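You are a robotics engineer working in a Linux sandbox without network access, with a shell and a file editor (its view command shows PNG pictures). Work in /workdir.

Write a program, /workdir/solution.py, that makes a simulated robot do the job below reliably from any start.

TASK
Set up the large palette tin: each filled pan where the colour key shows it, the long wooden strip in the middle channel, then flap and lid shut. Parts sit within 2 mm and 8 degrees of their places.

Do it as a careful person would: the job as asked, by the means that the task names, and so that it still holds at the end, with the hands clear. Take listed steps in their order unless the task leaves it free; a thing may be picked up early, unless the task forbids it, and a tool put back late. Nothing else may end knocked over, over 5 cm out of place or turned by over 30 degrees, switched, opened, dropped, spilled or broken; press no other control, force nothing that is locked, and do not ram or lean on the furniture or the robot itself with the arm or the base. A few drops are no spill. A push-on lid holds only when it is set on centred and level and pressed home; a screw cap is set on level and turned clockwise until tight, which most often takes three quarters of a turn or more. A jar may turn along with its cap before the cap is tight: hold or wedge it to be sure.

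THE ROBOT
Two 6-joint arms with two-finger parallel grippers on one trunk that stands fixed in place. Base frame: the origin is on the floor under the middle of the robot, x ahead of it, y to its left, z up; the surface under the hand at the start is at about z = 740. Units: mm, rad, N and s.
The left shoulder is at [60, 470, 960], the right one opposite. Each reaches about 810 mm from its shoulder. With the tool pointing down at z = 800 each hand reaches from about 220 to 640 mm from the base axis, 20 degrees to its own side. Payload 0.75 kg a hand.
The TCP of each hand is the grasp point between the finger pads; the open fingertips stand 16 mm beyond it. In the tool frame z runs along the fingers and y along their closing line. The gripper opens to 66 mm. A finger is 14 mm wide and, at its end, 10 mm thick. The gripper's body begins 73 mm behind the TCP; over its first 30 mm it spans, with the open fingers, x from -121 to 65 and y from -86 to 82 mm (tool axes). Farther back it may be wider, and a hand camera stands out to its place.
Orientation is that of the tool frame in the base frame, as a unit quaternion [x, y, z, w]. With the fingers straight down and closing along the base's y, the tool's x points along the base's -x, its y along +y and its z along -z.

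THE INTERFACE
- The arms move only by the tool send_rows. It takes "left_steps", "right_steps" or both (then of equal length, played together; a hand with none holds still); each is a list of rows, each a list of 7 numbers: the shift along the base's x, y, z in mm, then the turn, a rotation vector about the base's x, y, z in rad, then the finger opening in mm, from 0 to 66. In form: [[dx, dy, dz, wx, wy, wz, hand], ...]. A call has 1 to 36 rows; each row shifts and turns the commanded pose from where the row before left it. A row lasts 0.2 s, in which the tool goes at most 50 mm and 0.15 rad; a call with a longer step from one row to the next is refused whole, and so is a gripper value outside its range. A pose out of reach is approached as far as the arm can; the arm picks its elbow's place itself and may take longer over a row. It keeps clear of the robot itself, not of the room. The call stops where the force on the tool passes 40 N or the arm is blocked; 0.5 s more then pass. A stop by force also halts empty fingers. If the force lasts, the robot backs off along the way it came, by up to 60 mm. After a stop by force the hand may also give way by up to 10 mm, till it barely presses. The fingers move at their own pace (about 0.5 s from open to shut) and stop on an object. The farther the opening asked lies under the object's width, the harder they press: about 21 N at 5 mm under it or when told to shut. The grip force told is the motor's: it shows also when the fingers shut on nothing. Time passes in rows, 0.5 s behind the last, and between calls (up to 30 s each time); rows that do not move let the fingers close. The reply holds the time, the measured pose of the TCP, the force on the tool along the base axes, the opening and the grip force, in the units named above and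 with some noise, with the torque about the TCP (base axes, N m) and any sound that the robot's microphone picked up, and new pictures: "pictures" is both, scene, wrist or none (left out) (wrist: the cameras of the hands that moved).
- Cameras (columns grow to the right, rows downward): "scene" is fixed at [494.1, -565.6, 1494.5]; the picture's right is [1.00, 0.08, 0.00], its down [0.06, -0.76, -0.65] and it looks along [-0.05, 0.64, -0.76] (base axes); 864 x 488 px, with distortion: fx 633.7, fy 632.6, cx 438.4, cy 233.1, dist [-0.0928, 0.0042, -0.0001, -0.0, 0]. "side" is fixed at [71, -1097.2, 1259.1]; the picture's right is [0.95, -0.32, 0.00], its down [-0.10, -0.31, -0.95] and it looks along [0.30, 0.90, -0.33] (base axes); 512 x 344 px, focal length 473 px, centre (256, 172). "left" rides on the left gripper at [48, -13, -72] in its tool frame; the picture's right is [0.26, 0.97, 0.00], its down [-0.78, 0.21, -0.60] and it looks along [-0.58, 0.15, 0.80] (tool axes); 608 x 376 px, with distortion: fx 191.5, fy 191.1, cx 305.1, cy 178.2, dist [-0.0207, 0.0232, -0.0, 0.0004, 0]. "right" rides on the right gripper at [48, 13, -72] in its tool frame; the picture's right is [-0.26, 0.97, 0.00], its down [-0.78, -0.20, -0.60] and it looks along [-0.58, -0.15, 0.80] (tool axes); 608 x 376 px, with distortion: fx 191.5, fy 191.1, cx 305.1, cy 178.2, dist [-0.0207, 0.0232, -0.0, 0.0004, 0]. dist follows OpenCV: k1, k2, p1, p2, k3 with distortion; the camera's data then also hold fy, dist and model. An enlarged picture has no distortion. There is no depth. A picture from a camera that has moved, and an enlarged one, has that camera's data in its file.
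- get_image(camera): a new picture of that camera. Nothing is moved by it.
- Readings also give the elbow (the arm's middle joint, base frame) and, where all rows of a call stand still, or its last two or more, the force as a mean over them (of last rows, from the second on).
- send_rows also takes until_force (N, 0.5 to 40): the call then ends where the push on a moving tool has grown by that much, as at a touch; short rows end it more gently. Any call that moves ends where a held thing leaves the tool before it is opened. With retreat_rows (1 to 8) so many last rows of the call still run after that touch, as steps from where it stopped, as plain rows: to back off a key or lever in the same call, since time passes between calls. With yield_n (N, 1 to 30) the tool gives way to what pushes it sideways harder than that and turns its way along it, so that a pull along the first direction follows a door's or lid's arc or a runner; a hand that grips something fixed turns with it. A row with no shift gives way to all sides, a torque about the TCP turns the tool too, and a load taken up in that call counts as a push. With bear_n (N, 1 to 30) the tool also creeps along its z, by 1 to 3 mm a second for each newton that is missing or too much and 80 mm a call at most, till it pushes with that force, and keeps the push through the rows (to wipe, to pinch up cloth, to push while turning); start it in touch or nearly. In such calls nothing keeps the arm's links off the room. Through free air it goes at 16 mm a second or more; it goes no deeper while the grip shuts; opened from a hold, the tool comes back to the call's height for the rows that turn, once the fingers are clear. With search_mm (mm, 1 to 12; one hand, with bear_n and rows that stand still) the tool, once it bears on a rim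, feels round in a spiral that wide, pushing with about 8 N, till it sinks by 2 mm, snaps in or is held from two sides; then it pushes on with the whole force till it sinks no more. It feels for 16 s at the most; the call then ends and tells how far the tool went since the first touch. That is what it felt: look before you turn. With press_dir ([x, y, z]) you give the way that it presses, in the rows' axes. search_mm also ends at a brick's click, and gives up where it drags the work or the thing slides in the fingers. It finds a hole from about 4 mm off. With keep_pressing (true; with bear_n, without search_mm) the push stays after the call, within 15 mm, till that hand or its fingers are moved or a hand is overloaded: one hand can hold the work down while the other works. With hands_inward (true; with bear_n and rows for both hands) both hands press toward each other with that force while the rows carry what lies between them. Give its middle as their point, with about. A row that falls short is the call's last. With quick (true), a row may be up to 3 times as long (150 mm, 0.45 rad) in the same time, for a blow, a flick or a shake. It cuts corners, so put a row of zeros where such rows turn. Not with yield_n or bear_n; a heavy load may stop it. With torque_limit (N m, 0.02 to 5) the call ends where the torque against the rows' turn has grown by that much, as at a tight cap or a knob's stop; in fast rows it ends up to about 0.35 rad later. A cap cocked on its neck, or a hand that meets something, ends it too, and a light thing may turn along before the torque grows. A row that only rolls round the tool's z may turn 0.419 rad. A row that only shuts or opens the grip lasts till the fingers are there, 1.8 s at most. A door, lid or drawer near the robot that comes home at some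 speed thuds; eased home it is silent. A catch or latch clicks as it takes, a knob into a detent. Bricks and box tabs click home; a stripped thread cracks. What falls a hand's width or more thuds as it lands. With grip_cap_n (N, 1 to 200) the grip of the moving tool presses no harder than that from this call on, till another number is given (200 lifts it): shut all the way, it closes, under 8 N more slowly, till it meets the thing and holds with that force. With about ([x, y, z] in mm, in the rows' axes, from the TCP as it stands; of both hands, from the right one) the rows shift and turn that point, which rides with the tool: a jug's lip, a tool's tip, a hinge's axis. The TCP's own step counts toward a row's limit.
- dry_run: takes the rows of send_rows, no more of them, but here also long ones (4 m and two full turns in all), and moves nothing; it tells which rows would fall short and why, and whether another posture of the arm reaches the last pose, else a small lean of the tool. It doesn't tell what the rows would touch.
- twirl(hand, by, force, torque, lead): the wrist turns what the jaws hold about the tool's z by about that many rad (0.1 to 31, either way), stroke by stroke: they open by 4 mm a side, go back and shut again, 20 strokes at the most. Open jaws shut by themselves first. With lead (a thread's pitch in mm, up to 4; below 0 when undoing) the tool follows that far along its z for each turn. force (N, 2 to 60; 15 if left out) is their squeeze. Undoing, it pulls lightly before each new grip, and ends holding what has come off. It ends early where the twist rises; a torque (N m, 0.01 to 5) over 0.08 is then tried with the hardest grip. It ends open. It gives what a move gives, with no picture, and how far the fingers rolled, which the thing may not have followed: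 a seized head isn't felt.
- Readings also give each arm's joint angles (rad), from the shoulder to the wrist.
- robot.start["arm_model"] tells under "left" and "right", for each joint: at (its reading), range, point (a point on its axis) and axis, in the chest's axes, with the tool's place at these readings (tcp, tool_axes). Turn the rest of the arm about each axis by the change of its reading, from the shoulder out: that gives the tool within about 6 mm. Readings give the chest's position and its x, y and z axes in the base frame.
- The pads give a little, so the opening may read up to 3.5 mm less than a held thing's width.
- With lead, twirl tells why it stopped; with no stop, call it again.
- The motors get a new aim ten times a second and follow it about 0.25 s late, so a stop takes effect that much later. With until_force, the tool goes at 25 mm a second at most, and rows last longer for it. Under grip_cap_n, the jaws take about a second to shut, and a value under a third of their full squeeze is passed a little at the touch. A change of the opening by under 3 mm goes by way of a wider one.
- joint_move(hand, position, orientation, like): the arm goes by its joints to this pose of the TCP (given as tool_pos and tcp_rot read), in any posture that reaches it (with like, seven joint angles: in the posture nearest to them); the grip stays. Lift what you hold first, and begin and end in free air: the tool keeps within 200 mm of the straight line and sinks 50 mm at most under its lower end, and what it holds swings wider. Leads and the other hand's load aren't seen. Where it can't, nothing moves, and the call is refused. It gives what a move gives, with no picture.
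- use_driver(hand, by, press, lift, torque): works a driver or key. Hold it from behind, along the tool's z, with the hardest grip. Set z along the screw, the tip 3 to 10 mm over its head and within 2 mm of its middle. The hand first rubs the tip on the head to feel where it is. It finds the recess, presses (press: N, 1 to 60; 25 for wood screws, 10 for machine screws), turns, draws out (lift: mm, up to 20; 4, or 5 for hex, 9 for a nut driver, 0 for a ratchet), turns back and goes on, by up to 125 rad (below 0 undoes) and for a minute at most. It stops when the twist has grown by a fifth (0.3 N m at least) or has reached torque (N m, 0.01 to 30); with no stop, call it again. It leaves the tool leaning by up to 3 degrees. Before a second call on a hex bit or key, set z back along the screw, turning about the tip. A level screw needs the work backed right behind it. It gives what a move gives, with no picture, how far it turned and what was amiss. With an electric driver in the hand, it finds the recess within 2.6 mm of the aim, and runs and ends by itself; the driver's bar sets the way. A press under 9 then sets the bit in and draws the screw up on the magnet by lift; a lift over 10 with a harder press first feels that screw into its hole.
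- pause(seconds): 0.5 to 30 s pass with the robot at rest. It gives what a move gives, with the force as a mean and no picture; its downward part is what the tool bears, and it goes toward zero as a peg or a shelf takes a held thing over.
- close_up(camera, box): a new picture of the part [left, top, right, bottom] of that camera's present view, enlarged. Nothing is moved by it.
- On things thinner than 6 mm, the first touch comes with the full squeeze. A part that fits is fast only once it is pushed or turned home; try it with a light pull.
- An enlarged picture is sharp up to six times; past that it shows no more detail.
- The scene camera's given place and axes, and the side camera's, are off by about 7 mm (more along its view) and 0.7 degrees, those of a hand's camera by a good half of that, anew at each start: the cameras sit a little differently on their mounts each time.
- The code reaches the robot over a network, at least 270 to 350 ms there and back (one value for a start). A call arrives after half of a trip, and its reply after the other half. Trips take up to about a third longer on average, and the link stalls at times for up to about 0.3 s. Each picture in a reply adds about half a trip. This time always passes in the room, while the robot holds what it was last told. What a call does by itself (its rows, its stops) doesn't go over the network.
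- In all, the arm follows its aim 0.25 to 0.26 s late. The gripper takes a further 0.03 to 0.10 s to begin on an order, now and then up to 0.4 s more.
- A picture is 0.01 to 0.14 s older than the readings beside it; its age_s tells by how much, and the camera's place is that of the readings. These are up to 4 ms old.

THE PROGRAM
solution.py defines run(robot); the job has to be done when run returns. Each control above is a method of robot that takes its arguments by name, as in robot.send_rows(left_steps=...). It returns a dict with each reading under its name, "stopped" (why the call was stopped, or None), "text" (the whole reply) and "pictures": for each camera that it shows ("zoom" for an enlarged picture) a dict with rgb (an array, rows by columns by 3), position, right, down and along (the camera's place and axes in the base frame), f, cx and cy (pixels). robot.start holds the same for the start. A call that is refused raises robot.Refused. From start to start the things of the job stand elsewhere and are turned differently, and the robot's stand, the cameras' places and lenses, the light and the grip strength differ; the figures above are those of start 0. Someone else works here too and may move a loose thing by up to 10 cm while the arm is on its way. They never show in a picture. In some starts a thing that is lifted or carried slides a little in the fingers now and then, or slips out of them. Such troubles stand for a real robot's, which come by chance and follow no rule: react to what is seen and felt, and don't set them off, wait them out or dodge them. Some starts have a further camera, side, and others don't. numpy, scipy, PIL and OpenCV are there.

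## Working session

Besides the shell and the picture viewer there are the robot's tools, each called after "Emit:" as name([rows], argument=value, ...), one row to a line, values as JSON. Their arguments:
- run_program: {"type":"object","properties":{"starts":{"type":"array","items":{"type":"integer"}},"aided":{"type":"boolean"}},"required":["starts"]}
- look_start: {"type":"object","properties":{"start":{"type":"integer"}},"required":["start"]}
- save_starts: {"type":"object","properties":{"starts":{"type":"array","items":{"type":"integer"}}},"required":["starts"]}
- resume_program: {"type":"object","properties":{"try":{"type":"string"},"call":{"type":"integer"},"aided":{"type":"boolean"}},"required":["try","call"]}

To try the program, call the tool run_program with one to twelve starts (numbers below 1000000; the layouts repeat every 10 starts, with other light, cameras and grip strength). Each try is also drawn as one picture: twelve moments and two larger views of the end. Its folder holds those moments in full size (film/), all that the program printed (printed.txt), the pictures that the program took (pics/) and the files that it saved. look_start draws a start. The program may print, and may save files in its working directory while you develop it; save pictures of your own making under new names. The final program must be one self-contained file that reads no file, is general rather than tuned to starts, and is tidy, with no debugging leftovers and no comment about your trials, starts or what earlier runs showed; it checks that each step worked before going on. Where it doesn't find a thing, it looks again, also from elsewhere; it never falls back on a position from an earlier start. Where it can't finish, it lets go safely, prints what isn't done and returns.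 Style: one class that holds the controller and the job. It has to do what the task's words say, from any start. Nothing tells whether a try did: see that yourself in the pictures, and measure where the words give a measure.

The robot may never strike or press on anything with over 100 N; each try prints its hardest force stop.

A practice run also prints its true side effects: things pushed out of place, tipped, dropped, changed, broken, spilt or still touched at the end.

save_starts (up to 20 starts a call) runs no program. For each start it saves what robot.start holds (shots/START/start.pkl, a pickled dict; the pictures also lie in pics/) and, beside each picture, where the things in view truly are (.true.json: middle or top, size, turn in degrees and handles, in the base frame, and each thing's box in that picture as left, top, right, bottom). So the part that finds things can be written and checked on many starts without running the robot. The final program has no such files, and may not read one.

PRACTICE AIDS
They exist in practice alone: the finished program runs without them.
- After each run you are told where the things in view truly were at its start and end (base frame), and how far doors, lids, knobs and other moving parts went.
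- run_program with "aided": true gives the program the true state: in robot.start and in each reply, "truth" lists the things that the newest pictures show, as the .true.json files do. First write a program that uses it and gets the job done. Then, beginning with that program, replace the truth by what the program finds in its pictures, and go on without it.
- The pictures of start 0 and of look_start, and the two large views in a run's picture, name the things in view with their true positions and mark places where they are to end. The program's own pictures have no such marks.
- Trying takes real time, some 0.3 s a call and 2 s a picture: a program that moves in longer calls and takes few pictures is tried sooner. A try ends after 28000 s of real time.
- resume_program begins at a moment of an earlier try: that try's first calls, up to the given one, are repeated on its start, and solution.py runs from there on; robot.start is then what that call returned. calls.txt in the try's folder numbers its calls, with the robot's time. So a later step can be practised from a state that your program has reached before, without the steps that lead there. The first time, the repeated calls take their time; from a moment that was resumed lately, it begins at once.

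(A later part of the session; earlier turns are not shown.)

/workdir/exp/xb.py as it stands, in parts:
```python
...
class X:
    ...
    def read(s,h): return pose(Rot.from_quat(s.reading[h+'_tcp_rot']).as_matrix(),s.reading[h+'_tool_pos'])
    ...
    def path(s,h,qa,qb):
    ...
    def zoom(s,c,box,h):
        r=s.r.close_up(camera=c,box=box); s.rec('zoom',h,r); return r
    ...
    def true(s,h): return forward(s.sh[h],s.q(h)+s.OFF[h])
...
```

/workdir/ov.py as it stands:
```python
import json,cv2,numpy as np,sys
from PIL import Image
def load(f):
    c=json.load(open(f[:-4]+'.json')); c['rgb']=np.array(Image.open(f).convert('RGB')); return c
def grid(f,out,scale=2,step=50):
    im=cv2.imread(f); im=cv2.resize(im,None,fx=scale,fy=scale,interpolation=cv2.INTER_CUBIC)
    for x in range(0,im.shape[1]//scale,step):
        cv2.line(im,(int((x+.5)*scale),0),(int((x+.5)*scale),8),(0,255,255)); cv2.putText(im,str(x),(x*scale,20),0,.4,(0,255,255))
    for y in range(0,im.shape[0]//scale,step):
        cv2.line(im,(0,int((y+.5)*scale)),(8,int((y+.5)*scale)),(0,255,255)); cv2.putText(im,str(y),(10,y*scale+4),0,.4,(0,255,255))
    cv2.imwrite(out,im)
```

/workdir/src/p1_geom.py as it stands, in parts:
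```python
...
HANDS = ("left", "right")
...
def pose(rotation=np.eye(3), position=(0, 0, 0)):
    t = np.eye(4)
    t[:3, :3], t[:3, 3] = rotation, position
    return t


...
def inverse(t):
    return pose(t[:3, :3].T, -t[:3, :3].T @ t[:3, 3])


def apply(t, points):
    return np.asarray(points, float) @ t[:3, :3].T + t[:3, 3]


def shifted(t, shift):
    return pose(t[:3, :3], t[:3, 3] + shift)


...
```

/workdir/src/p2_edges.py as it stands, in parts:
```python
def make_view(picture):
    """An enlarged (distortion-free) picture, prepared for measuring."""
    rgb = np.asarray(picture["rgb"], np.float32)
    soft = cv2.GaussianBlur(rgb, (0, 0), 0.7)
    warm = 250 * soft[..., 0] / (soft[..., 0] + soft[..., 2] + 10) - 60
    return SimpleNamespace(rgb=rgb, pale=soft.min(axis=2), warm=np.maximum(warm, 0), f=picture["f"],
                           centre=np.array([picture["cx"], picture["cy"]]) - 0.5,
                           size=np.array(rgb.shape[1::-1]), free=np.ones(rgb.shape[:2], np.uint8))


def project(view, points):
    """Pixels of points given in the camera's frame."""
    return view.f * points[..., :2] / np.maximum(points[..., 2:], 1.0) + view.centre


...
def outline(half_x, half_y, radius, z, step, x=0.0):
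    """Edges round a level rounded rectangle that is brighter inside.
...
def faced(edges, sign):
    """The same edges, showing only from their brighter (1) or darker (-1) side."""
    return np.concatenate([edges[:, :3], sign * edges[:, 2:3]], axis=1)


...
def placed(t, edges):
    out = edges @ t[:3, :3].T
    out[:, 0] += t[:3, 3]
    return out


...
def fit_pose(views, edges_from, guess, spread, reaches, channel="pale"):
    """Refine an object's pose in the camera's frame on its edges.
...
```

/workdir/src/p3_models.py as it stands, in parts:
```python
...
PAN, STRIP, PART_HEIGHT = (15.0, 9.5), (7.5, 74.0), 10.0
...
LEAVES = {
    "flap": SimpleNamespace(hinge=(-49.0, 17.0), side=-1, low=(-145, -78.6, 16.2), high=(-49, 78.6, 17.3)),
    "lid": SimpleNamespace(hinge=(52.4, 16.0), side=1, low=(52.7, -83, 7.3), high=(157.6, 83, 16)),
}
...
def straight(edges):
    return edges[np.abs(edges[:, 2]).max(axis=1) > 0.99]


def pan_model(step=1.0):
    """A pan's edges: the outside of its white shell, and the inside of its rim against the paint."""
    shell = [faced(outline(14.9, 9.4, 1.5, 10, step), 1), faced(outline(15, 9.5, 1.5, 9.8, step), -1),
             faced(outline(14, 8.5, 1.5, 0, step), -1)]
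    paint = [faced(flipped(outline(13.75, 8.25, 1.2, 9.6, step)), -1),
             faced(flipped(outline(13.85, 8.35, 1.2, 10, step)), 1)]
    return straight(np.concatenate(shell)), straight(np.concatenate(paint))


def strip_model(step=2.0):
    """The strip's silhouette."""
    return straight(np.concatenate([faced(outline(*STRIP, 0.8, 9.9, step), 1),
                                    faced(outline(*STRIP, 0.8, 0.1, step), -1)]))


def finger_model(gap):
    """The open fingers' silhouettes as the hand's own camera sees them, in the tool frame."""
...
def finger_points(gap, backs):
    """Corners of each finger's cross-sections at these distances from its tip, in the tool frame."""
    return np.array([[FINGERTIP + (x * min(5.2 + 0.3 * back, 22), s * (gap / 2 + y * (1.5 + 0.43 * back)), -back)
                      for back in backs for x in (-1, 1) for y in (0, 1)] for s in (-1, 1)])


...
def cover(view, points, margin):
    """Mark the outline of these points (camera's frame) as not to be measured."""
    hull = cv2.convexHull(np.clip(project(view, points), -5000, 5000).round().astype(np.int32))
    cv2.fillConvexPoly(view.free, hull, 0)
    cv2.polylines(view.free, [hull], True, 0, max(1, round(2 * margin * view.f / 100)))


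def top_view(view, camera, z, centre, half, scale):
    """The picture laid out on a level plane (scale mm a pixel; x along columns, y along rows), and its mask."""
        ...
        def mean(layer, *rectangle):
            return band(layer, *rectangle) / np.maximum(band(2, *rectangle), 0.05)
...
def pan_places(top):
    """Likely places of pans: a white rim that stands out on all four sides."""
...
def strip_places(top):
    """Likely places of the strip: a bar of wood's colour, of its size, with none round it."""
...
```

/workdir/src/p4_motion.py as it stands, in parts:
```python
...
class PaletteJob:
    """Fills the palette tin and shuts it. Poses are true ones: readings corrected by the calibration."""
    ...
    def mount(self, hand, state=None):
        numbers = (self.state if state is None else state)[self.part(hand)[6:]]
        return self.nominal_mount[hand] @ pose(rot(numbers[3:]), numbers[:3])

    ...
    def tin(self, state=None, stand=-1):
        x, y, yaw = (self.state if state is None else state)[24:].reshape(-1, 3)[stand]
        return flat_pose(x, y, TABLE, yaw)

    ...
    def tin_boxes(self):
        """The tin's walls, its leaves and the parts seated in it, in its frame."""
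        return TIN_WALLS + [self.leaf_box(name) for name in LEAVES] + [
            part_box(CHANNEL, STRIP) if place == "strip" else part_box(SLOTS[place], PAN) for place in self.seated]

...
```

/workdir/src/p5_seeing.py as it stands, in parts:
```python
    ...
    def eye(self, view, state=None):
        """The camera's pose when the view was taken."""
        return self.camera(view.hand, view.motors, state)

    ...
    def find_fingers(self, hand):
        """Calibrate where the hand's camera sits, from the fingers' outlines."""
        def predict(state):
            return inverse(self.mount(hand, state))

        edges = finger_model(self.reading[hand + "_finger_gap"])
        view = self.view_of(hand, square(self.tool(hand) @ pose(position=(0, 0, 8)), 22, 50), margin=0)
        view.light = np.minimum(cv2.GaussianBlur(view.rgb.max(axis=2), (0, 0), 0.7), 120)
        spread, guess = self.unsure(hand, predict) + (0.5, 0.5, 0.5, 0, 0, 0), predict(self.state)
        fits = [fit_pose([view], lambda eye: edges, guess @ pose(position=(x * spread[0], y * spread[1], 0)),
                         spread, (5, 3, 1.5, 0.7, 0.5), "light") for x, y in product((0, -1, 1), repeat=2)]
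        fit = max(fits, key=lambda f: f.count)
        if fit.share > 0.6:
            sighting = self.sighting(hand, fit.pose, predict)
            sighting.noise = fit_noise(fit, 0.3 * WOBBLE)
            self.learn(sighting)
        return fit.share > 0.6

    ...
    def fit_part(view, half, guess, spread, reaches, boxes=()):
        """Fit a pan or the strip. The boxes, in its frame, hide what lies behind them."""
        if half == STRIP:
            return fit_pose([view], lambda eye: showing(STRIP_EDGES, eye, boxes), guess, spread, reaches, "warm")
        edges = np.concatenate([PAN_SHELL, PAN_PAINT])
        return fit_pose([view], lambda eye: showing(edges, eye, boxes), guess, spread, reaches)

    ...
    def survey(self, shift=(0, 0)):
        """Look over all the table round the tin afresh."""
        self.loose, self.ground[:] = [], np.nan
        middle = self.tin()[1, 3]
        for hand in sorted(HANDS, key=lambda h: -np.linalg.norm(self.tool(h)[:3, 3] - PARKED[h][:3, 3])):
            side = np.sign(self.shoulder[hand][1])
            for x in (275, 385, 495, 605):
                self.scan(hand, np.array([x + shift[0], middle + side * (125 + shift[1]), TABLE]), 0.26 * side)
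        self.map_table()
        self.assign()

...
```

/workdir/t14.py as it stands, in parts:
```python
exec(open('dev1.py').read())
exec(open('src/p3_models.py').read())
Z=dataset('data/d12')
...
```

Emit:
run_program(starts=[0,1,2,8])

```text
start 0: the program ran to its end; ended at 115 s after 48 calls; force stops 0; side effects: none; picture: runs/015_start0/film.png
truly, at the start (base frame, mm): large palette tin middle [434.0, -51.0, 748.0], turned -89.0 degrees; filled pan middle [250.0, 48.0, 745.0], turned 48.0 degrees; filled pan middle [331.0, -127.0, 745.0], turned 157.0 degrees; filled pan middle [441.0, 114.0, 745.0], turned -149.0 degrees; filled pan middle [284.0, -80.0, 745.0], turned 42.0 degrees; filled pan middle [522.0, -162.0, 745.0], turned -85.0 degrees; filled pan middle [285.0, -204.0, 745.0], turned 85.0 degrees; filled pan middle [269.0, 125.0, 745.0], turned -70.0 degrees; filled pan middle [323.0, 79.0, 745.0], turned -160.0 degrees; filled pan middle [460.0, -169.0, 745.0], turned -65.0 degrees; filled pan middle [433.0, -227.0, 745.0], turned 94.0 degrees; filled pan middle [580.0, -189.0, 745.0], turned 66.0 degrees; filled pan middle [380.0, -179.0, 745.0], turned -61.0 degrees; filled pan middle [563.0, 106.0, 745.0], turned 106.0 degrees; long wooden strip middle [444.0, 67.0, 745.0], turned 3.0 degrees; large tin flap middle [337.0, -54.0, 757.0], turned to 180.0 degrees (shut 0.0, open 180.0)
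truly, at the end (base frame, mm): large palette tin middle [434.0, -51.0, 748.0], turned -89.0 degrees; filled pan middle [250.0, 48.0, 745.0], turned 48.0 degrees; filled pan middle [331.0, -127.0, 745.0], turned 157.0 degrees; filled pan middle [441.0, 114.0, 745.0], turned -149.0 degrees; filled pan middle [284.0, -80.0, 745.0], turned 42.0 degrees; filled pan middle [522.0, -162.0, 745.0], turned -85.0 degrees; filled pan middle [285.0, -204.0, 745.0], turned 85.0 degrees; filled pan middle [269.0, 125.0, 745.0], turned -70.0 degrees; filled pan middle [323.0, 79.0, 745.0], turned -160.0 degrees; filled pan middle [460.0, -169.0, 745.0], turned -65.0 degrees; filled pan middle [433.0, -227.0, 745.0], turned 94.0 degrees; filled pan middle [580.0, -189.0, 745.0], turned 66.0 degrees; filled pan middle [380.0, -179.0, 745.0], turned -61.0 degrees; filled pan middle [563.0, 106.0, 745.0], turned 106.0 degrees; long wooden strip middle [444.0, 67.0, 745.0], turned 3.0 degrees; large tin lid middle [540.0, -49.0, 749.0], turned to 180.0 degrees (shut 0.0, open 180.0)
truly, parts that move: large tin flap turns from 0 (shut) to 180 (open) degrees: 180 at the start, 180 to 180 on the way, 180 at the end; large tin lid turns from 0 (shut) to 180 (open) degrees: 180 at the start, 180 to 180 on the way, 180 at the end
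94/441'] [-0.3 -0.5 -0.5] 1 [411.  -60.9   0.1] 0.0s
[31s #15] tin left 299 ['0.96/406'] [ 0.1 -0.5  0.1] 1 [411.2 -61.1   0.1] 0.0s
[31s #15] left [ -0.   -7.   12.  -68.6  39.3  -3.9   2.   -2.5   7.2   3.6   4.9   1.9] [40.   2.8  4.8  1.4  2.4  4.4  0.3  0.2  0.2  1.4  2.1  1.5]
[40s #18] tin right 299 ['0.20/138', '0.23/155', '0.97/697', '0.23/154', '0.45/309', '0.22/147', '0.20/146'] [34.3 18.4  0.1] 1 [427.2 -50.2   1.8] 1.1s
[40s #19] fingers right True [ 1.8 -4.1 -5.1  0.6  2.6  5.7]
[46s #21] tin right 467 ['0.78/428', '0.96/525'] [4.  0.7 0.6] 1 [427.  -50.3   1.7] 0.1s
[51s #23] tin right 409 ['0.94/483'] [-0.8  0.3 -0.1] 1 [426.9 -50.2   1.7] 0.1s
[57s #25] tin right 360 ['0.99/580'] [ 0.7  0.  -0.5] 1 [427.1 -50.1   1.7] 0.1s
[61s #27] tin right 299 ['0.93/414'] [ 0.5  1.3 -0.5] 1 [427.9 -49.4   1.7] 0.1s
[64s #29] tin right 299 ['0.94/368'] [ 0.5  0.5 -0.4] 1 [428.1 -49.2   1.7] 0.1s
[64s #29] right [ -7.1  -0.9   6.2  29.5  15.2 -22.    2.7  -3.7  -5.1   6.3  -4.5   4.3] [1.7 2.9 4.7 1.5 2.4 4.  0.3 0.2 0.2 1.5 2.1 1.6]
[68s #31] tin right 536 ['0.97/251'] [ 0.3 -0.3 -0. ] 1 [428.6 -48.8   1.7] 0.1s
[72s #33] tin right 517 ['0.99/141'] [-0.7 -0.2  1.1] 1 [428.4 -48.9   1.7] 0.1s
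[78s #35] tin right 517 ['1.00/293'] [-0.9 -0.2  0.7] 1 [428.3 -49.    1.7] 0.1s
[83s #37] tin right 512 ['0.92/172'] [-0.1 -0.5  0.4] 1 [428.1 -49.1   1.7] 0.1s
[88s #39] tin right 541 ['1.00/45'] None 1 [428.1 -49.1   1.7] 0.0s
[99s #42] tin left 513 ['0.98/122'] [-1.3  0.5  0.3] 1 [428.  -49.1   1.7] 0.1s
[104s #44] tin left 519 ['0.99/294'] [-0.5  0.8 -0.4] 1 [428.  -49.1   1.7] 0.1s
[109s #46] tin left 536 ['0.98/193'] [-0.1  0.2 -0.4] 1 [428.  -49.1   1.7] 0.1s
[114s #48] tin left 527 ['1.00/55'] None 1 [428.  -49.1   1.7] 0.0s
[114s #48] foot 622.0
1 [316.4  79.5 740.8] 110 149 0.73 [ 39.9 -43.1  42.6] [ 40.8 -46.8  44.9]
10 [279.  -78.  739.6] 133 98 0.68 [31.  57.2 38.5] [34.3 63.2 43. ]
11 [ 516.  -158.8  740.4] 5 145 0.71 [46.4 49.4 -7.7] [ 47.   54.4 -10.1]
12 [ 279.5 -202.2  740.3] 175 138 0.68 [ 26.8  41.5 -42.9] [ 29.6  44.  -44.2]
2 [ 454.3 -166.5  739.8] 26 129 0.68 [25.5 17.8 22.1] [30.2 16.7 25.1]
3 [ 428.  -224.5  739.6] 5 164 0.81 [57.2  3.4 25.8] [59.4  1.5 29.5]
4 [ 574.3 -185.7  739.8] 156 178 0.88 [37.6 -1.  -1.2] [40.2 -1.7 -3.9]
5 [ 374.8 -176.7  740.4] 30 114 0.6 [14.6  0.7  0.3] [15.7  0.4 -0.2]
7 [243.7  49.  740.1] 136 103 0.63 [ 65.2 -12.5  79.2] [ 62.6 -10.1  86.5]
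9 [434.1 115.3 740.3] 122 173 0.85 [43.2 39.8 63.5] [45.6 43.3 63.4]

start 1: the program ran to its end; ended at 113 s after 50 calls; force stops 0; side effects: none; picture: runs/015_start1/film.png
truly, at the start (base frame, mm): large palette tin middle [441.0, -44.0, 748.0], turned -92.0 degrees; filled pan middle [294.0, 110.0, 745.0], turned 21.0 degrees; filled pan middle [405.0, -226.0, 745.0], turned -54.0 degrees; filled pan middle [351.0, 126.0, 745.0], turned 15.0 degrees; filled pan middle [245.0, -230.0, 745.0], turned 121.0 degrees; filled pan middle [552.0, -144.0, 745.0], turned -86.0 degrees; filled pan middle [511.0, -221.0, 745.0], turned -52.0 degrees; filled pan middle [268.0, -1.0, 745.0], turned -105.0 degrees; filled pan middle [320.0, 36.0, 745.0], turned -84.0 degrees; filled pan middle [305.0, -95.0, 745.0], turned 161.0 degrees; filled pan middle [390.0, -164.0, 745.0], turned -177.0 degrees; filled pan middle [520.0, 145.0, 745.0], turned 134.0 degrees; filled pan middle [338.0, -154.0, 745.0], turned 113.0 degrees; filled pan middle [452.0, 112.0, 745.0], turned 77.0 degrees; long wooden strip middle [490.0, 68.0, 745.0], turned -3.0 degrees; large tin flap middle [344.0, -41.0, 757.0], turned to 180.0 degrees (shut 0.0, open 180.0)
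truly, at the end (base frame, mm): large palette tin middle [441.0, -44.0, 748.0], turned -92.0 degrees; filled pan middle [294.0, 110.0, 745.0], turned 21.0 degrees; filled pan middle [405.0, -226.0, 745.0], turned -54.0 degrees; filled pan middle [351.0, 126.0, 745.0], turned 15.0 degrees; filled pan middle [245.0, -230.0, 745.0], turned 121.0 degrees; filled pan middle [552.0, -144.0, 745.0], turned -86.0 degrees; filled pan middle [511.0, -221.0, 745.0], turned -52.0 degrees; filled pan middle [268.0, -1.0, 745.0], turned -105.0 degrees; filled pan middle [320.0, 36.0, 745.0], turned -84.0 degrees; filled pan middle [305.0, -95.0, 745.0], turned 161.0 degrees; filled pan middle [390.0, -164.0, 745.0], turned -177.0 degrees; filled pan middle [520.0, 145.0, 745.0], turned 134.0 degrees; filled pan middle [338.0, -154.0, 745.0], turned 113.0 degrees; filled pan middle [452.0, 112.0, 745.0], turned 77.0 degrees; long wooden strip middle [490.0, 68.0, 745.0], turned -3.0 degrees; large tin lid middle [547.0, -48.0, 749.0], turned to 180.0 degrees (shut 0.0, open 180.0)
truly, parts that move: large tin flap turns from 0 (shut) to 180 (open) degrees: 180 at the start, 180 to 180 on the way, 180 at the end; large tin lid turns from 0 (shut) to 180 (open) degrees: 180 at the start, 180 to 180 on the way, 180 at the end
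  -1.3] 0.0s
[30s #15] left [ -0.   -3.7   5.9  18.  -28.  -31.9  -1.8   1.3  -6.3  -4.7   5.9  -6.3] [40.   2.7  4.7  1.6  2.5  4.9  0.3  0.2  0.2  1.5  2.3  1.6]
[39s #18] tin right 299 ['0.35/251', '0.52/362', '0.73/495', '0.38/248', '0.22/159', '0.29/155', '0.19/111'] [-3.8 -9.4 -7.8] 1 [451.6 -38.4  -1.1] 1.1s
[39s #19] fingers right False [-1.9 -4.8 -2.8 -3.8  4.2 -2.1]
[45s #21] tin right 463 ['0.54/286', '0.67/369'] [-4.7 -0.7 -4.4] 1 [447.1 -41.9  -1.5] 0.1s
[45s #22] fingers right False [ -0.9  -4.7  -4.6 -11.7   3.5  -1.1]
[50s #24] tin right 418 ['0.35/180', '0.91/465'] [-1.2  7.6  5.9] 2 [442.9 -40.8  -1.7] 0.1s
[50s #25] fingers right True [ 3.   4.6 -0.5 -2.6 -9.1  3.3]
[57s #27] tin right 377 ['0.98/535'] [0.1 0.3 1.6] 2 [440.1 -41.7  -1.8] 0.1s
[60s #29] tin right 299 ['0.98/429'] [ 0.6  0.7 -0.2] 2 [440.5 -40.8  -1.8] 0.1s
[63s #31] tin right 299 ['0.98/394'] [ 0.5 -0.4 -0.2] 2 [440.3 -41.   -1.8] 0.0s
[63s #31] right [ -7.1  -2.2   8.4  30.  -13.8 -32.3   2.3   4.8  -0.5   0.1  -3.6   4.2] [2.3 3.  5.1 1.9 2.8 4.7 0.3 0.2 0.2 1.8 2.2 1.4]
[68s #33] tin right 534 ['0.97/249'] [-0.7 -0.7 -0.5] 2 [440.  -40.6  -1.8] 0.1s
[72s #35] tin right 517 ['1.00/57'] None 2 [440.  -40.6  -1.8] 0.0s
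[77s #37] tin right 512 ['1.00/252'] [-0.2 -0.8  1. ] 2 [439.9 -40.8  -1.8] 0.1s
[82s #39] tin right 522 ['0.97/193'] [ 0.5 -0.6  0.3] 2 [439.9 -41.   -1.8] 0.1s
[87s #41] tin right 536 ['1.00/56'] None 2 [439.9 -41.   -1.8] 0.0s
[97s #44] tin left 513 ['0.40/31', '1.00/70'] [ 7.9  2.2 -0.4] 2 [442.4 -42.1  -2.2] 0.2s
[102s #46] tin left 527 ['0.79/213', '0.98/258'] [3.8 0.6 0.2] 2 [443.3 -42.9  -2.3] 0.2s
[107s #48] tin left 536 ['0.86/196'] [ 2.6  1.  -0.6] 2 [443.4 -43.2  -2.3] 0.1s
[112s #50] tin left 536 ['1.00/58'] None 2 [443.4 -43.2  -2.3] 0.0s
[112s #50] foot 614.0
0 [272.8   1.5 741.6] 166 139 0.68 [ 49.9 -33.7 -12.7] [ 48.8 -33.9 -13.6]
10 [ 244.9 -226.9  740.6] 31 178 0.88 [29.3 53.  33.1] [33.4 61.8 40.9]
11 [ 550.4 -140.6  740.7] 5 179 0.88 [39.4 49.5 -7.2] [ 45.7  53.3 -10.3]
12 [ 510.4 -217.7  740.7] 38 180 0.89 [ 23.2  39.  -42.5] [ 28.7  43.1 -45.3]
3 [ 388.7 -161.7  740.8] 94 189 0.93 [50.3  3.1 22.2] [61.9  2.4 29.4]
4 [524.4 146.5 739.5] 44 181 0.89 [37.  -0.2 -2.2] [40.7 -1.4 -4.7]
5 [ 337.4 -151.7  740.8] 23 164 1.0 [13.   0.8 -1.2] [15.2  0.8 -1.9]
7 [298.8 111.4 741.2] 111 138 0.68 [ 65.5 -14.3  86.3] [61.5 -9.  84.4]
8 [ 405.1 -222.7  740.4] 36 201 0.99 [42.3  8.1 51.7] [45.8 10.4 58.8]
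strip [494.6  68.8 741.6] 86 153 0.96 0 None

start 2: the program ran to its end; ended at 116 s after 48 calls; force stops 0; side effects: none; picture: runs/015_start2/film.png
truly, at the start (base frame, mm): large palette tin middle [424.0, -168.0, 748.0], turned -89.0 degrees; filled pan middle [344.0, -22.0, 745.0], turned 112.0 degrees; filled pan middle [370.0, -296.0, 745.0], turned -70.0 degrees; filled pan middle [277.0, 28.0, 745.0], turned 69.0 degrees; filled pan middle [303.0, -272.0, 745.0], turned -88.0 degrees; filled pan middle [459.0, -327.0, 745.0], turned -68.0 degrees; filled pan middle [570.0, -327.0, 745.0], turned 132.0 degrees; filled pan middle [247.0, -24.0, 745.0], turned -73.0 degrees; filled pan middle [391.0, 34.0, 745.0], turned 9.0 degrees; filled pan middle [591.0, -279.0, 745.0], turned 180.0 degrees; filled pan middle [310.0, -323.0, 745.0], turned -91.0 degrees; filled pan middle [259.0, -226.0, 745.0], turned 137.0 degrees; filled pan middle [475.0, 42.0, 745.0], turned -135.0 degrees; filled pan middle [540.0, -274.0, 745.0], turned 102.0 degrees; filled pan middle [586.0, 7.0, 745.0], turned 8.0 degrees; long wooden strip middle [495.0, -44.0, 745.0], turned 5.0 degrees
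truly, at the end (base frame, mm): large palette tin middle [424.0, -168.0, 748.0], turned -89.0 degrees; filled pan middle [344.0, -22.0, 745.0], turned 112.0 degrees; filled pan middle [370.0, -296.0, 745.0], turned -70.0 degrees; filled pan middle [277.0, 28.0, 745.0], turned 69.0 degrees; filled pan middle [303.0, -272.0, 745.0], turned -88.0 degrees; filled pan middle [459.0, -327.0, 745.0], turned -68.0 degrees; filled pan middle [570.0, -327.0, 745.0], turned 132.0 degrees; filled pan middle [247.0, -24.0, 745.0], turned -73.0 degrees; filled pan middle [391.0, 34.0, 745.0], turned 9.0 degrees; filled pan middle [591.0, -279.0, 745.0], turned 180.0 degrees; filled pan middle [310.0, -323.0, 745.0], turned -91.0 degrees; filled pan middle [259.0, -226.0, 745.0], turned 137.0 degrees; filled pan middle [475.0, 42.0, 745.0], turned -135.0 degrees; filled pan middle [540.0, -274.0, 745.0], turned 102.0 degrees; filled pan middle [586.0, 7.0, 745.0], turned 8.0 degrees; long wooden strip middle [495.0, -44.0, 745.0], turned 5.0 degrees
.4  2.8  3.4  0.3  0.2  0.2  1.4  2.1  1.5]
[42s #18] tin right 299 ['0.20/144', '0.23/164', '0.99/710', '0.31/230', '0.29/206', '0.24/169', '0.20/137'] [18.5  5.2 12.9] 1 [ 413.8 -172.     0.6] 1.3s
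[42s #19] fingers right True [ 3.6 -2.3 11.8 -0.6  4.6 11.1]
[49s #21] tin right 473 ['0.99/533'] [1.7 0.3 0.2] 1 [ 416.8 -170.2    0.8] 0.1s
[53s #23] tin right 409 ['0.73/379', '0.98/482'] [-1.6  0.8 -0.5] 1 [ 418.7 -169.1    1. ] 0.1s
[59s #25] tin right 379 ['0.98/563'] [-0.   0.7  0. ] 1 [ 419.2 -168.9    1. ] 0.1s
[63s #27] tin right 299 ['0.97/435'] [0.3 0.5 0.1] 1 [ 419.7 -168.5    1. ] 0.1s
[66s #29] tin right 299 ['0.97/397'] [ 0.1  0.2 -0.4] 1 [ 419.8 -168.5    1.1] 0.1s
[66s #29] right [  -3.5   -1.2    9.2    1.3   12.3 -104.1    3.9   -2.1   11.9    3.1    1.5   10. ] [1.9 3.4 5.1 1.5 2.4 3.8 0.2 0.2 0.2 1.5 1.8 1.4]
[70s #31] tin right 497 ['0.97/251'] [ 0.6 -0.5 -0.1] 1 [ 419.6 -168.5    1. ] 0.1s
[75s #33] tin right 524 ['1.00/137'] [-0.8 -0.2 -0.4] 1 [ 419.7 -168.4    1. ] 0.1s
[80s #35] tin right 519 ['1.00/290'] [-0.8  0.   0.5] 1 [ 419.5 -168.5    1. ] 0.1s
[84s #37] tin right 519 ['0.91/138'] [ 0.6 -0.7 -0.3] 1 [ 419.3 -168.6    1. ] 0.1s
[90s #39] tin right 526 ['0.97/33'] None 1 [ 419.3 -168.6    1. ] 0.0s
[101s #42] tin left 546 ['1.00/92'] [-0.3  1.7 -0. ] 1 [ 419.5 -168.7    0.9] 0.1s
[106s #44] tin left 522 ['0.99/371'] [-0.7  0.9  0.8] 1 [ 419.5 -168.6    0.9] 0.1s
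[111s #46] tin left 510 ['0.99/249'] [0.  0.3 0.1] 1 [ 419.5 -168.6    0.9] 0.1s
[116s #48] tin left 503 ['1.00/58'] None 1 [ 419.5 -168.6    0.9] 0.0s
[116s #48] foot 614.0
0 [386.6  32.  739.7] 99 122 0.6 [ 49.8 -36.6 -12. ] [ 45.  -31.2 -12.3]
1 [ 585.9 -279.7  739.8] 90 188 0.93 [ 32.6 -38.6  37.8] [ 36.4 -40.7  38. ]
10 [ 298.  -273.2  739.8] 2 178 1.0 [26.5 52.  35.6] [29.4 55.8 36.8]
11 [ 454.6 -328.1  740.5] 22 189 0.93 [41.7 46.9 -6.3] [42.5 51.6 -7.4]
12 [ 564.6 -327.4  740.5] 42 164 0.87 [ 21.9  37.  -39.3] [ 27.1  40.  -42.8]
13 [242.9 -24.5 739.5] 17 125 0.62 [ 27.8  24.3 -59.2] [ 27.4  25.5 -59.4]
2 [ 305.9 -323.3  740.7] -1 203 1.0 [21.3 13.9 17.6] [27.1 14.2 19.7]
3 [ 253.9 -227.3  741.6] 47 178 0.88 [48.9  3.2 23.1] [55.1  2.3 25.6]
4 [470.6  40.3 739.8] 135 164 0.81 [41.6 -1.1 -3.1] [37.8 -1.6 -3.9]
5 [ 538.1 -274.3  739.9] 13 100 0.62 [12.1  0.5 -0.5] [16.5  0.1 -2.1]
7 [339.7 -23.  739.5] 22 139 0.68 [ 64.3 -11.2  87.8] [53.5 -7.6 74.8]
8 [ 365.1 -296.3  740.7] 20 187 0.99 [41.   8.5 52.4] [40.2 10.8 53.3]
strip [488.8 -45.4 742.3] 95 150 0.94 0 None

start 8: the program ran to its end; ended at 128 s after 54 calls; force stops 0; side effects: none; picture: runs/015_start8/film.png
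truly, at the start (base frame, mm): large palette tin middle [427.0, -39.0, 748.0], turned -177.0 degrees; filled pan middle [374.0, 121.0, 745.0], turned 163.0 degrees; filled pan middle [296.0, -251.0, 745.0], turned 2.0 degrees; filled pan middle [583.0, 13.0, 745.0], turned 82.0 degrees; filled pan middle [256.0, -191.0, 745.0], turned -131.0 degrees; filled pan middle [446.0, -208.0, 745.0], turned -77.0 degrees; filled pan middle [599.0, -68.0, 745.0], turned -96.0 degrees; filled pan middle [289.0, -38.0, 745.0], turned 91.0 degrees; filled pan middle [535.0, -154.0, 745.0], turned -124.0 degrees; filled pan middle [586.0, -169.0, 745.0], turned -66.0 degrees; filled pan middle [365.0, -228.0, 745.0], turned 36.0 degrees; filled pan middle [309.0, -134.0, 745.0], turned -123.0 degrees; filled pan middle [249.0, -129.0, 745.0], turned 170.0 degrees; filled pan middle [322.0, 125.0, 745.0], turned 58.0 degrees; long wooden strip middle [500.0, 89.0, 745.0], turned -23.0 degrees; large tin flap middle [422.0, 58.0, 757.0], turned to 180.0 degrees (shut 0.0, open 180.0)
truly, at the end (base frame, mm): large palette tin middle [427.0, -39.0, 748.0], turned -177.0 degrees; filled pan middle [374.0, 121.0, 745.0], turned 163.0 degrees; filled pan middle [296.0, -251.0, 745.0], turned 2.0 degrees; filled pan middle [583.0, 13.0, 745.0], turned 82.0 degrees; filled pan middle [256.0, -191.0, 745.0], turned -131.0 degrees; filled pan middle [446.0, -208.0, 745.0], turned -77.0 degrees; filled pan middle [599.0, -68.0, 745.0], turned -96.0 degrees; filled pan middle [359.0, 60.0, 745.0], turned 49.0 degrees; filled pan middle [289.0, -38.0, 745.0], turned 91.0 degrees; filled pan middle [535.0, -154.0, 745.0], turned -124.0 degrees; filled pan middle [586.0, -169.0, 745.0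], turned -66.0 degrees; filled pan middle [365.0, -228.0, 745.0], turned 36.0 degrees; filled pan middle [309.0, -134.0, 745.0], turned -123.0 degrees; filled pan middle [249.0, -129.0, 745.0], turned 170.0 degrees; filled pan middle [322.0, 125.0, 745.0], turned 58.0 degrees; long wooden strip middle [500.0, 89.0, 745.0], turned -23.0 degrees
truly, parts that move: large tin flap turns from 0 (shut) to 180 (open) degrees: 180 at the start, 180 to 180 on the way, 180 at the end; large tin lid turns from 0 (shut) to 180 (open) degrees: 179.4 at the start, 179.4 to 179.4 on the way, 179.4 at the end
.   -2.9  -3.1 -40.2   4.8 -14.8  -4.    1.1  -0.1   3.2   0.8  -4.3] [40.   2.4  4.2  1.3  2.4  3.5  0.3  0.2  0.2  1.4  2.   1.4]
[51s #24] tin right 299 ['0.38/234', '0.38/248', '1.00/645', '0.43/270', '0.39/251', '0.14/91', '0.23/148'] [19.4  5.  -6.7] 1 [433.2 -35.3 -86.3] 1.4s
[51s #25] fingers right True [  2.6  -3.  -10.1   0.9   0.4   1.2]
[58s #27] tin right 471 ['0.65/352', '0.94/548'] [ 1.4 -1.6  0.1] 1 [431.6 -36.4 -86.5] 0.1s
[62s #29] tin right 395 ['0.97/553'] [-0.3 -1.3 -0.6] 1 [431.2 -36.7 -86.5] 0.1s
[68s #31] tin right 320 ['0.95/429'] [-0.2  0.1  0.2] 1 [430.6 -37.1 -86.6] 0.1s
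[72s #33] tin right 299 ['0.88/386'] [-0.3 -0.  -1.1] 1 [429.6 -37.8 -86.7] 0.1s
[75s #35] tin right 299 ['0.87/358'] [ 0.2 -0.1 -0.4] 1 [429.4 -38.  -86.8] 0.1s
[75s #35] right [-21.8  -1.7   5.7  50.9  -7.9  25.7   2.   -2.3 -10.1   8.2   4.9   0.6] [1.5 2.7 4.5 1.6 2.5 4.  0.3 0.2 0.3 1.7 2.4 1.7]
[82s #37] tin right 506 ['0.98/251'] [-1.  -0.8 -0.3] 1 [429.1 -38.1 -86.8] 0.1s
[86s #39] tin right 522 ['0.99/168'] [-0.7  1.1  1.7] 1 [428.7 -38.4 -86.9] 0.1s
[92s #41] tin right 512 ['0.99/361'] [-0.8 -0.4  1.2] 1 [428.5 -38.5 -87. ] 0.1s
[97s #43] tin right 517 ['0.92/187'] [ 0.1 -1.  -0.7] 1 [428.2 -38.7 -87. ] 0.1s
[102s #45] tin right 536 ['1.00/25'] None 1 [428.2 -38.7 -87. ] 0.0s
[112s #48] tin left 519 ['0.97/108'] [ 0.2  2.  -0.5] 1 [428.4 -38.9 -87. ] 0.1s
[117s #50] tin left 524 ['0.99/251'] [-0.1  0.4 -0.1] 1 [428.3 -38.9 -87. ] 0.1s
[122s #52] tin left 539 ['0.99/163'] [ 1.3 -0.6 -0.6] 1 [428.5 -39.  -87. ] 0.1s
[127s #54] tin left 536 ['1.00/23'] None 1 [428.5 -39.  -87. ] 0.0s
[127s #54] foot 634.0
0 [289.8 -36.5 741.1] 1 201 0.99 [ 50.4 -35.9  -9.3] [ 49.6 -33.7 -13. ]
1 [ 535.6 -154.   740.4] 146 174 0.98 [ 31.9 -36.7  36.6] [ 38.7 -42.5  40.4]
10 [ 257.4 -188.9  740.8] 139 178 0.88 [31.6 58.4 39.8] [35.8 58.4 34.4]
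11 [ 446.5 -207.5  740.3] 13 164 0.89 [43.  50.  -3.3] [47.  50.8 -9.2]
12 [599.2 -69.  740. ] 174 179 0.88 [ 20.9  38.3 -38.9] [ 30.8  37.6 -39.8]
2 [ 586.3 -168.8  740.1] 24 190 0.94 [19.2 16.2 21.2] [30.1 15.5 20.9]
3 [ 365.4 -227.3  740.9] 126 190 0.94 [53.5  5.7 26.4] [57.3  2.  26.4]
4 [ 309.7 -133.3  740.7] 147 203 1.0 [34.4 -0.2 -0.4] [39.1 -0.6 -2.6]
5 [ 250.6 -128.2  740.4] 80 164 0.81 [13.7  1.3  0.8] [19.8  0.8 -0.7]
6 [323.4 124.2 741.8] 149 125 0.62 [66.3 -0.1  1.9] [64.3 -0.3  0.4]
8 [ 296.8 -250.   740. ] 92 189 0.93 [44.3 12.4 56.7] [49.4  9.1 58.8]
9 [584.1  11.1 739.9] 172 157 0.77 [44.  37.1 58.2] [48.  40.8 58.3]
```

```bash
cd /workdir; cat > off.py <<'E'
# offline harness: rebuild views of a dev run
import pickle,glob,json,sys,os
src=''.join(open(f).read() for f in sorted(glob.glob('/workdir/src/p[1-9]_*.py')))
exec(src)
from ov import load
np.set_printoptions(precision=2,suppress=True,linewidth=170)
def openrun(d):
    R=pickle.load(open(d+'/log.pkl','rb')); F=sorted(glob.glob(d+'/pics/*zoom.png'),key=lambda f:int(os.path.basename(f).split('_')[0]))
    job=PaletteJob.__new__(PaletteJob); job.shoulder=R['shoulder']; job.nominal_mount=R['mount']; job.state=R['state']; job.doubt=R['doubt']; job.key=R['key']
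    job.loose=[]; job.seated={}; job.angle={n:0. for n in LEAVES}; job.held={h:None for h in HANDS}; job.sightings=[]; job.card_foot=R['foot']
    job.ground=R['ground'].astype(float); job.bare=R['bare']; job.R=R
    for l,f in zip(R['log'],F): l['file']=f
    return job,R['log']
def getview(job,l,margin=1.5,own=False):
    v=make_view(load(l['file'])); v.hand,v.motors=l['hand'],l['motors']; job.angle=dict(l['angle']); job.seated={k:None for k in l['seated']}
    if own: job.state=l['state']
    if margin:
        for backs in ((0,50),(50,80)):
            for f in finger_points(l['gap'],backs): cover(v,apply(inverse(job.mount(v.hand)),f),margin)
    return v
def bgr(v,scale=1): return cv2.resize(v.rgb[...,::-1].astype(np.uint8),None,fx=scale,fy=scale,interpolation=cv2.INTER_CUBIC)
def dots(im,v,P,scale=1,col=(0,255,0),r=12):
    P=P[:,0] if P.ndim==3 else P
    for u in project(v,P[P[:,2]>10]):
        if abs(u).max()<3000: cv2.circle(im,tuple(int(round(x)) for x in ((u+.5)*scale-.5)*16),r,col,-1,cv2.LINE_AA,4)
    return im
def tile(ims,cols,out='/workdir/my/m.png'):
    h=max(i.shape[0] for i in ims); w=max(i.shape[1] for i in ims)
    W=np.zeros((h*((len(ims)+cols-1)//cols),w*cols,3),np.uint8)
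    for k,i in enumerate(ims): W[k//cols*h:k//cols*h+i.shape[0],k%cols*w:k%cols*w+i.shape[1]]=i
    cv2.imwrite(out,W)
def truth(k):
    T={}
    for f in glob.glob(f'/workdir/shots/{k%10}/pics/*.true.json'):
        for t in json.load(open(f))['things']: T[(t['name'],tuple(t['centre']))]=t
    return list(T.values())
E
cat > t15.py <<'E'
exec(open('off.py').read())
job,L=openrun('runs/015_start0')
ims=[]
for l in L[-8:]:
    v=getview(job,l); cam=job.eye(v); c=l['points'].mean(0)
    top=top_view(v,cam,750,c,175,0.7); im=bgr(v); im[v.free==0,1]=120
    for half,pl in ((PAN,pan_places(top)),(STRIP,strip_places(top))):
      for r,t in pl:
        t=shifted(t,(0,0,-10)); x,y,_=apply(inverse(job.tin()),t[:3,3])
        if abs(y)<88 and -55<x<163: continue
        f=job.fit_part(v,half,inverse(cam)@t,(3,3,1.5,.006,.006,.12),(3,2,1,.6))
        u=project(v,f.pose[:3,3]).astype(int)
        cv2.putText(im,f'{r:.2f} {f.share:.2f} {f.count}',(u[0]-30,u[1]-18),0,.42,(0,255,255))
    ims.append(im)
tile([ims[i] for i in (1,2,4,5,6,7)],2)
E
python3 t15.py
```

```text
(no output)
```

View /workdir/my/m.png

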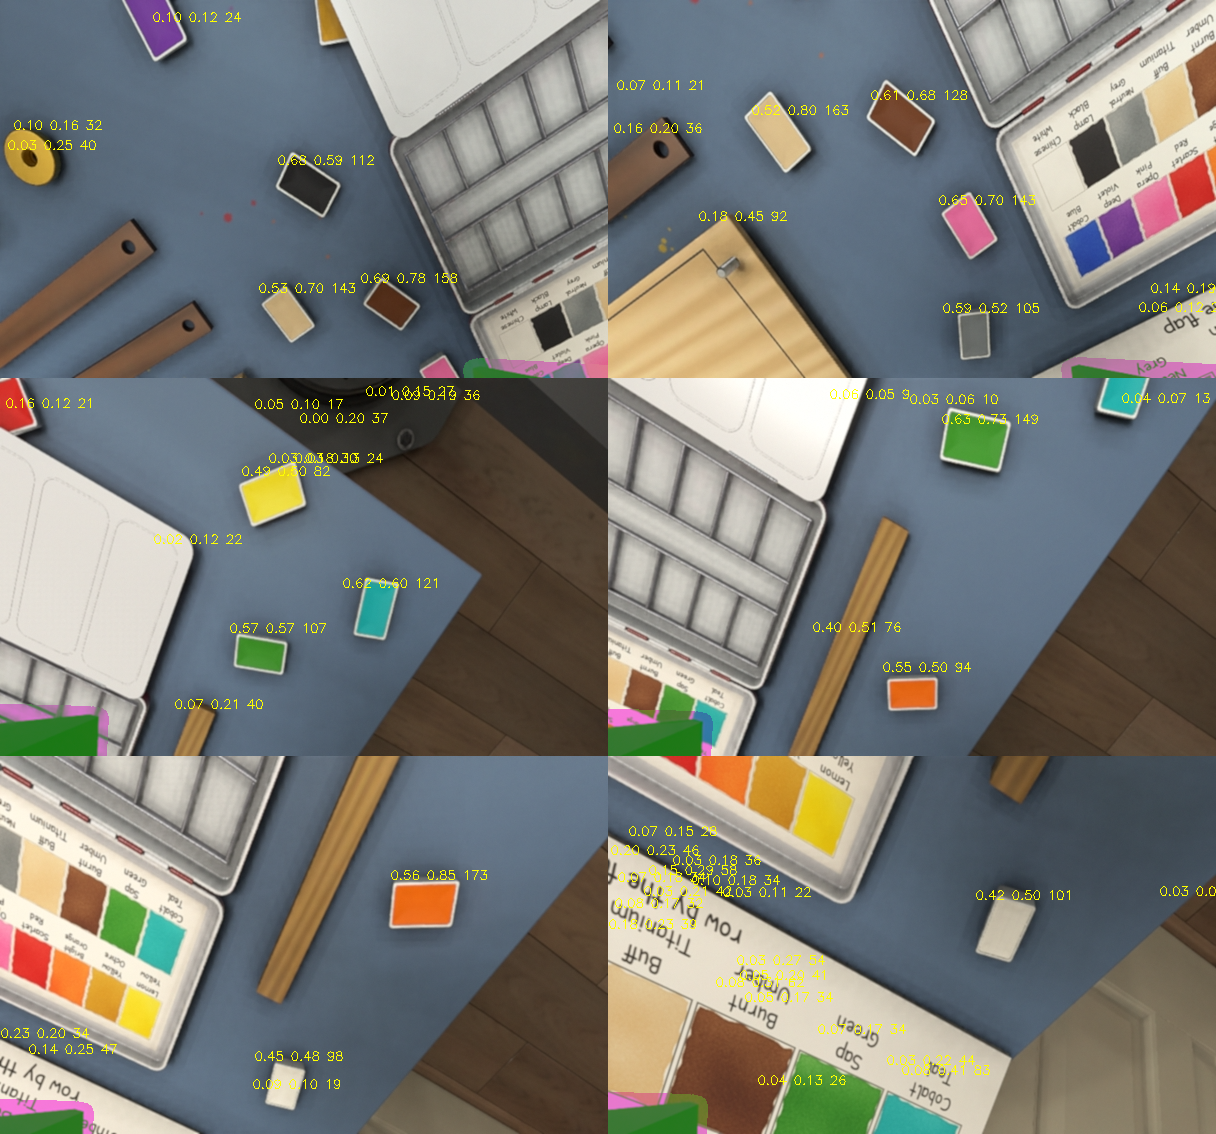

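```bash
cd /workdir; python3 - <<'E'
p='src/p3_models.py'; s=open(p).read()
s=s.replace("""    shell = [faced(outline(14.9, 9.4, 1.5, 10, step), 1), faced(outline(15, 9.5, 1.5, 9.8, step), -1),
             faced(outline(14, 8.5, 1.5, 0, step), -1)]""","""    shell = [faced(outline(14.9, 9.4, 1.5, 10, step), 1), faced(outline(15, 9.5, 1.5, 9.8, step), -1)]""")
s=s.replace("""    \"\"\"The strip's silhouette.\"\"\"
    return straight(np.concatenate([faced(outline(*STRIP, 0.8, 9.9, step), 1),
                                    faced(outline(*STRIP, 0.8, 0.1, step), -1)]))""","""    \"\"\"The outline of the strip's top, and the foot of the sides that show.\"\"\"
    return straight(np.concatenate([outline(*STRIP, 0.8, 9.9, step), faced(outline(*STRIP, 0.8, 0.1, step), -1)]))""")
open(p,'w').write(s)
p='src/p2_edges.py'; s=open(p).read()
s=s.replace("""    warm = 250 * soft[..., 0] / (soft[..., 0] + soft[..., 2] + 10) - 60
    return SimpleNamespace(rgb=rgb, pale=soft.min(axis=2), warm=np.maximum(warm, 0), f=picture["f"],
""","""    return SimpleNamespace(rgb=rgb, pale=soft.min(axis=2), warm=np.maximum(soft[..., 0] - soft[..., 2] + 25, 0),
                           lit=np.minimum(soft.max(axis=2), 120), f=picture["f"],
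""")
open(p,'w').write(s)
p='src/p5_seeing.py'; s=open(p).read()
s=s.replace("0.26 * side)","-0.26 * side)")
s=s.replace("""        view.light = np.minimum(cv2.GaussianBlur(view.rgb.max(axis=2), (0, 0), 0.7), 120)
""","").replace('"light"','"lit"')
open(p,'w').write(s)
E
cat > t15.py <<'E'
exec(open('off.py').read())
for k in (0,1,2,8):
  job,L=openrun(f'runs/015_start{k}'); T=truth(k); good=[];bad=[]
  for l in L[-8:]:
    v=getview(job,l); cam=job.eye(v); c=l['points'].mean(0)
    top=top_view(v,cam,750,c,175,0.7)
    for half,pl in ((PAN,pan_places(top)),(STRIP,strip_places(top))):
      for r,t in pl:
        t=shifted(t,(0,0,-10)); x,y,_=apply(inverse(job.tin()),t[:3,3])
        if abs(y)<88 and -55<x<163: continue
        boxes = [(inverse(t) @ job.tin() @ box, low, high) for box, low, high in job.tin_boxes()]
        f=job.fit_part(v,half,inverse(cam)@t,(3,3,1.5,.006,.006,.12),(3,2,1,.6),boxes)
        d=min(np.linalg.norm((cam@f.pose)[:2,3]-q['centre'][:2]) for q in T if ('pan' in q['name'] and half==PAN) or ('strip' in q['name'] and half==STRIP))
        s=f"{'S' if half==STRIP else ''}{r:.2f}/{f.share:.2f}/{f.count}"
        if d<10: good.append(s)
        elif r>.17 or f.share>.5: bad.append(s+f'@{t[:2,3].round()}')
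  print(k,'good',*good); print('   bad',*bad)
E
python3 t15.py
cat > t16.py <<'E'
exec(open('off.py').read())
ims=[]
for k in (0,1,2,8):
  job,L=openrun(f'runs/015_start{k}')
  for l in L:
    if len(l['points'])==4 and abs(np.linalg.norm(l['points'][0]-l['points'][1])-100)<1:
        v=getview(job,l,0); h=v.hand; E=finger_model(l['gap']); fin=inverse(job.mount(h))
        g=inverse(job.nominal_mount[h]); out=[]
        for x,y,z in product((0,-6,6),(0,-6,6),(0,-8,8)):
            f=fit_pose([v],lambda e:E,g@pose(position=(x,y,z)),(5,5,8,.008,.008,.008),(5,3,1.5,.7,.5),'lit'); out.append((f.count,round(f.share,2),(f.pose[:3,3]-fin[:3,3]).round(1)))
        out.sort(key=lambda o:-o[0]); print(k,h,int(v.f),out[0],[o[0] for o in out[:12]])
        if k==1: ims.append(dots(bgr(v),v,placed(fin,E)))
tile(ims,2)
E
python3 t16.py
```

```text
0 good 0.70/0.50/82 0.68/0.82/134 0.27/0.73/82 0.69/0.62/102 0.68/0.62/101 0.53/0.65/106 0.10/0.15/24 0.65/0.88/144 0.61/0.87/143 0.59/0.65/107 0.52/0.95/156 0.63/1.00/164 0.62/0.50/82 0.57/0.50/82 0.49/0.50/82 0.63/0.67/110 0.55/0.50/82 0.56/0.51/83 0.45/0.46/76 0.42/0.37/61
   bad 0.18/0.55/91@[ 453. -285.] S0.40/0.48/75@[434.  68.] 0.23/0.24/34@[627. -37.] 0.20/0.23/37@[634. -56.] 0.18/0.29/38@[681. -53.]
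1 good 0.79/1.00/164 0.68/1.00/164 0.23/0.91/107 0.01/0.14/10 0.70/1.00/164 0.68/1.00/164 0.66/1.00/164 0.77/1.00/164 0.74/1.00/164 0.65/1.00/164 0.71/1.00/164 0.52/1.00/164 0.77/0.54/89 0.73/0.50/61 0.61/0.50/82 0.10/0.47/45 0.02/0.26/19 0.66/0.51/84 0.64/0.51/83 0.61/0.50/82 0.71/0.52/86 0.38/0.51/83 S0.43/0.58/140 0.34/1.00/164
   bad 0.26/0.65/107@[ 459. -287.] 0.18/0.27/45@[ 656. -101.] 0.18/0.29/48@[630. -52.] 0.17/0.22/36@[624. -19.] 0.23/0.28/36@[620. -48.]
2 good 0.83/1.00/164 0.81/1.00/164 0.68/0.99/163 0.57/1.00/164 0.06/0.26/38 0.01/0.13/16 0.72/1.00/164 0.64/1.00/164 0.61/1.00/164 0.79/1.00/164 0.78/1.00/164 0.71/1.00/164 0.53/1.00/164 0.77/1.00/164 0.65/1.00/164 0.22/0.71/99 0.70/0.69/113 0.68/0.71/116 0.64/0.50/82 0.03/0.14/20 0.68/0.60/99 0.60/0.51/83 0.39/0.50/82 0.49/0.52/86 0.43/1.00/164 S0.43/0.70/167 0.51/0.52/86
   bad 0.09/0.63/103@[ 453. -390.] 0.32/0.29/47@[ 623. -190.] 0.23/0.21/34@[ 622. -168.] 0.22/0.34/55@[ 650. -301.]
8 good 0.65/1.00/164 0.61/1.00/164 0.59/1.00/164 0.50/1.00/164 0.46/1.00/164 0.73/1.00/164 0.51/1.00/164 0.35/0.98/146 0.69/0.89/146 0.66/1.00/164 0.65/0.95/155 0.29/0.99/151 0.69/1.00/164 0.68/0.99/162 0.68/0.99/163 0.70/0.52/86 0.66/1.00/164 0.68/0.52/86 0.50/0.66/106 0.56/0.53/87 0.57/1.00/164
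   bad 0.19/0.28/38@[ 295. -290.] 0.21/0.70/115@[ 459. -288.] 0.23/0.39/54@[ 664. -241.] 0.22/0.32/41@[ 670. -228.] 0.21/0.26/37@[677. -42.] 0.20/0.23/34@[641. -40.]
0 left 513 (np.int64(100), np.float64(0.98), array([-0.,  0.,  0.])) [np.int64(100), np.int64(100), np.int64(100), np.int64(100), np.int64(100), np.int64(100), np.int64(100), np.int64(99), np.int64(75), np.int64(73), np.int64(72), np.int64(71)]
0 right 526 (np.int64(104), np.float64(0.96), array([ 0.3, -0.1,  0. ])) [np.int64(104), np.int64(104), np.int64(103), np.int64(83), np.int64(83), np.int64(83), np.int64(82), np.int64(82), np.int64(60), np.int64(45), np.int64(45), np.int64(42)]
1 left 522 (np.int64(98), np.float64(0.91), array([-0.1, -0. ,  0.2])) [np.int64(98), np.int64(98), np.int64(98), np.int64(98), np.int64(81), np.int64(81), np.int64(81), np.int64(73), np.int64(72), np.int64(71), np.int64(65), np.int64(56)]
1 right 531 (np.int64(87), np.float64(0.81), array([ 0. , -0.1, -0.2])) [np.int64(87), np.int64(87), np.int64(87), np.int64(75), np.int64(63), np.int64(61), np.int64(53), np.int64(53), np.int64(47), np.int64(46), np.int64(36), np.int64(35)]
1 right 541 (np.int64(96), np.float64(0.89), array([ 0.1, -0.1, -0.1])) [np.int64(96), np.int64(96), np.int64(96), np.int64(74), np.int64(74), np.int64(74), np.int64(74), np.int64(51), np.int64(50), np.int64(42), np.int64(41), np.int64(41)]
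1 right 574 (np.int64(92), np.float64(0.88), array([ 0.1, -0.1,  0. ])) [np.int64(92), np.int64(92), np.int64(92), np.int64(92), np.int64(72), np.int64(72), np.int64(44), np.int64(41), np.int64(41), np.int64(40), np.int64(39), np.int64(37)]
2 left 519 (np.int64(106), np.float64(1.0), array([-0.2,  0. , -0.1])) [np.int64(106), np.int64(106), np.int64(106), np.int64(106), np.int64(106), np.int64(106), np.int64(72), np.int64(71), np.int64(71), np.int64(71), np.int64(71), np.int64(71)]
2 right 509 (np.int64(87), np.float64(0.87), array([ 0.1, -0.1,  0. ])) [np.int64(87), np.int64(87), np.int64(87), np.int64(87), np.int64(87), np.int64(87), np.int64(71), np.int64(59), np.int64(57), np.int64(41), np.int64(40), np.int64(38)]
8 left 512 (np.int64(107), np.float64(0.99), array([-0.3, -0. ,  0.2])) [np.int64(107), np.int64(107), np.int64(107), np.int64(107), np.int64(107), np.int64(107), np.int64(83), np.int64(83), np.int64(83), np.int64(83), np.int64(77), np.int64(52)]
8 right 515 (np.int64(96), np.float64(0.89), array([-0.1, -0. ,  0. ])) [np.int64(96), np.int64(96), np.int64(85), np.int64(85), np.int64(85), np.int64(66), np.int64(65), np.int64(47), np.int64(46), np.int64(43), np.int64(39), np.int64(39)]
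```

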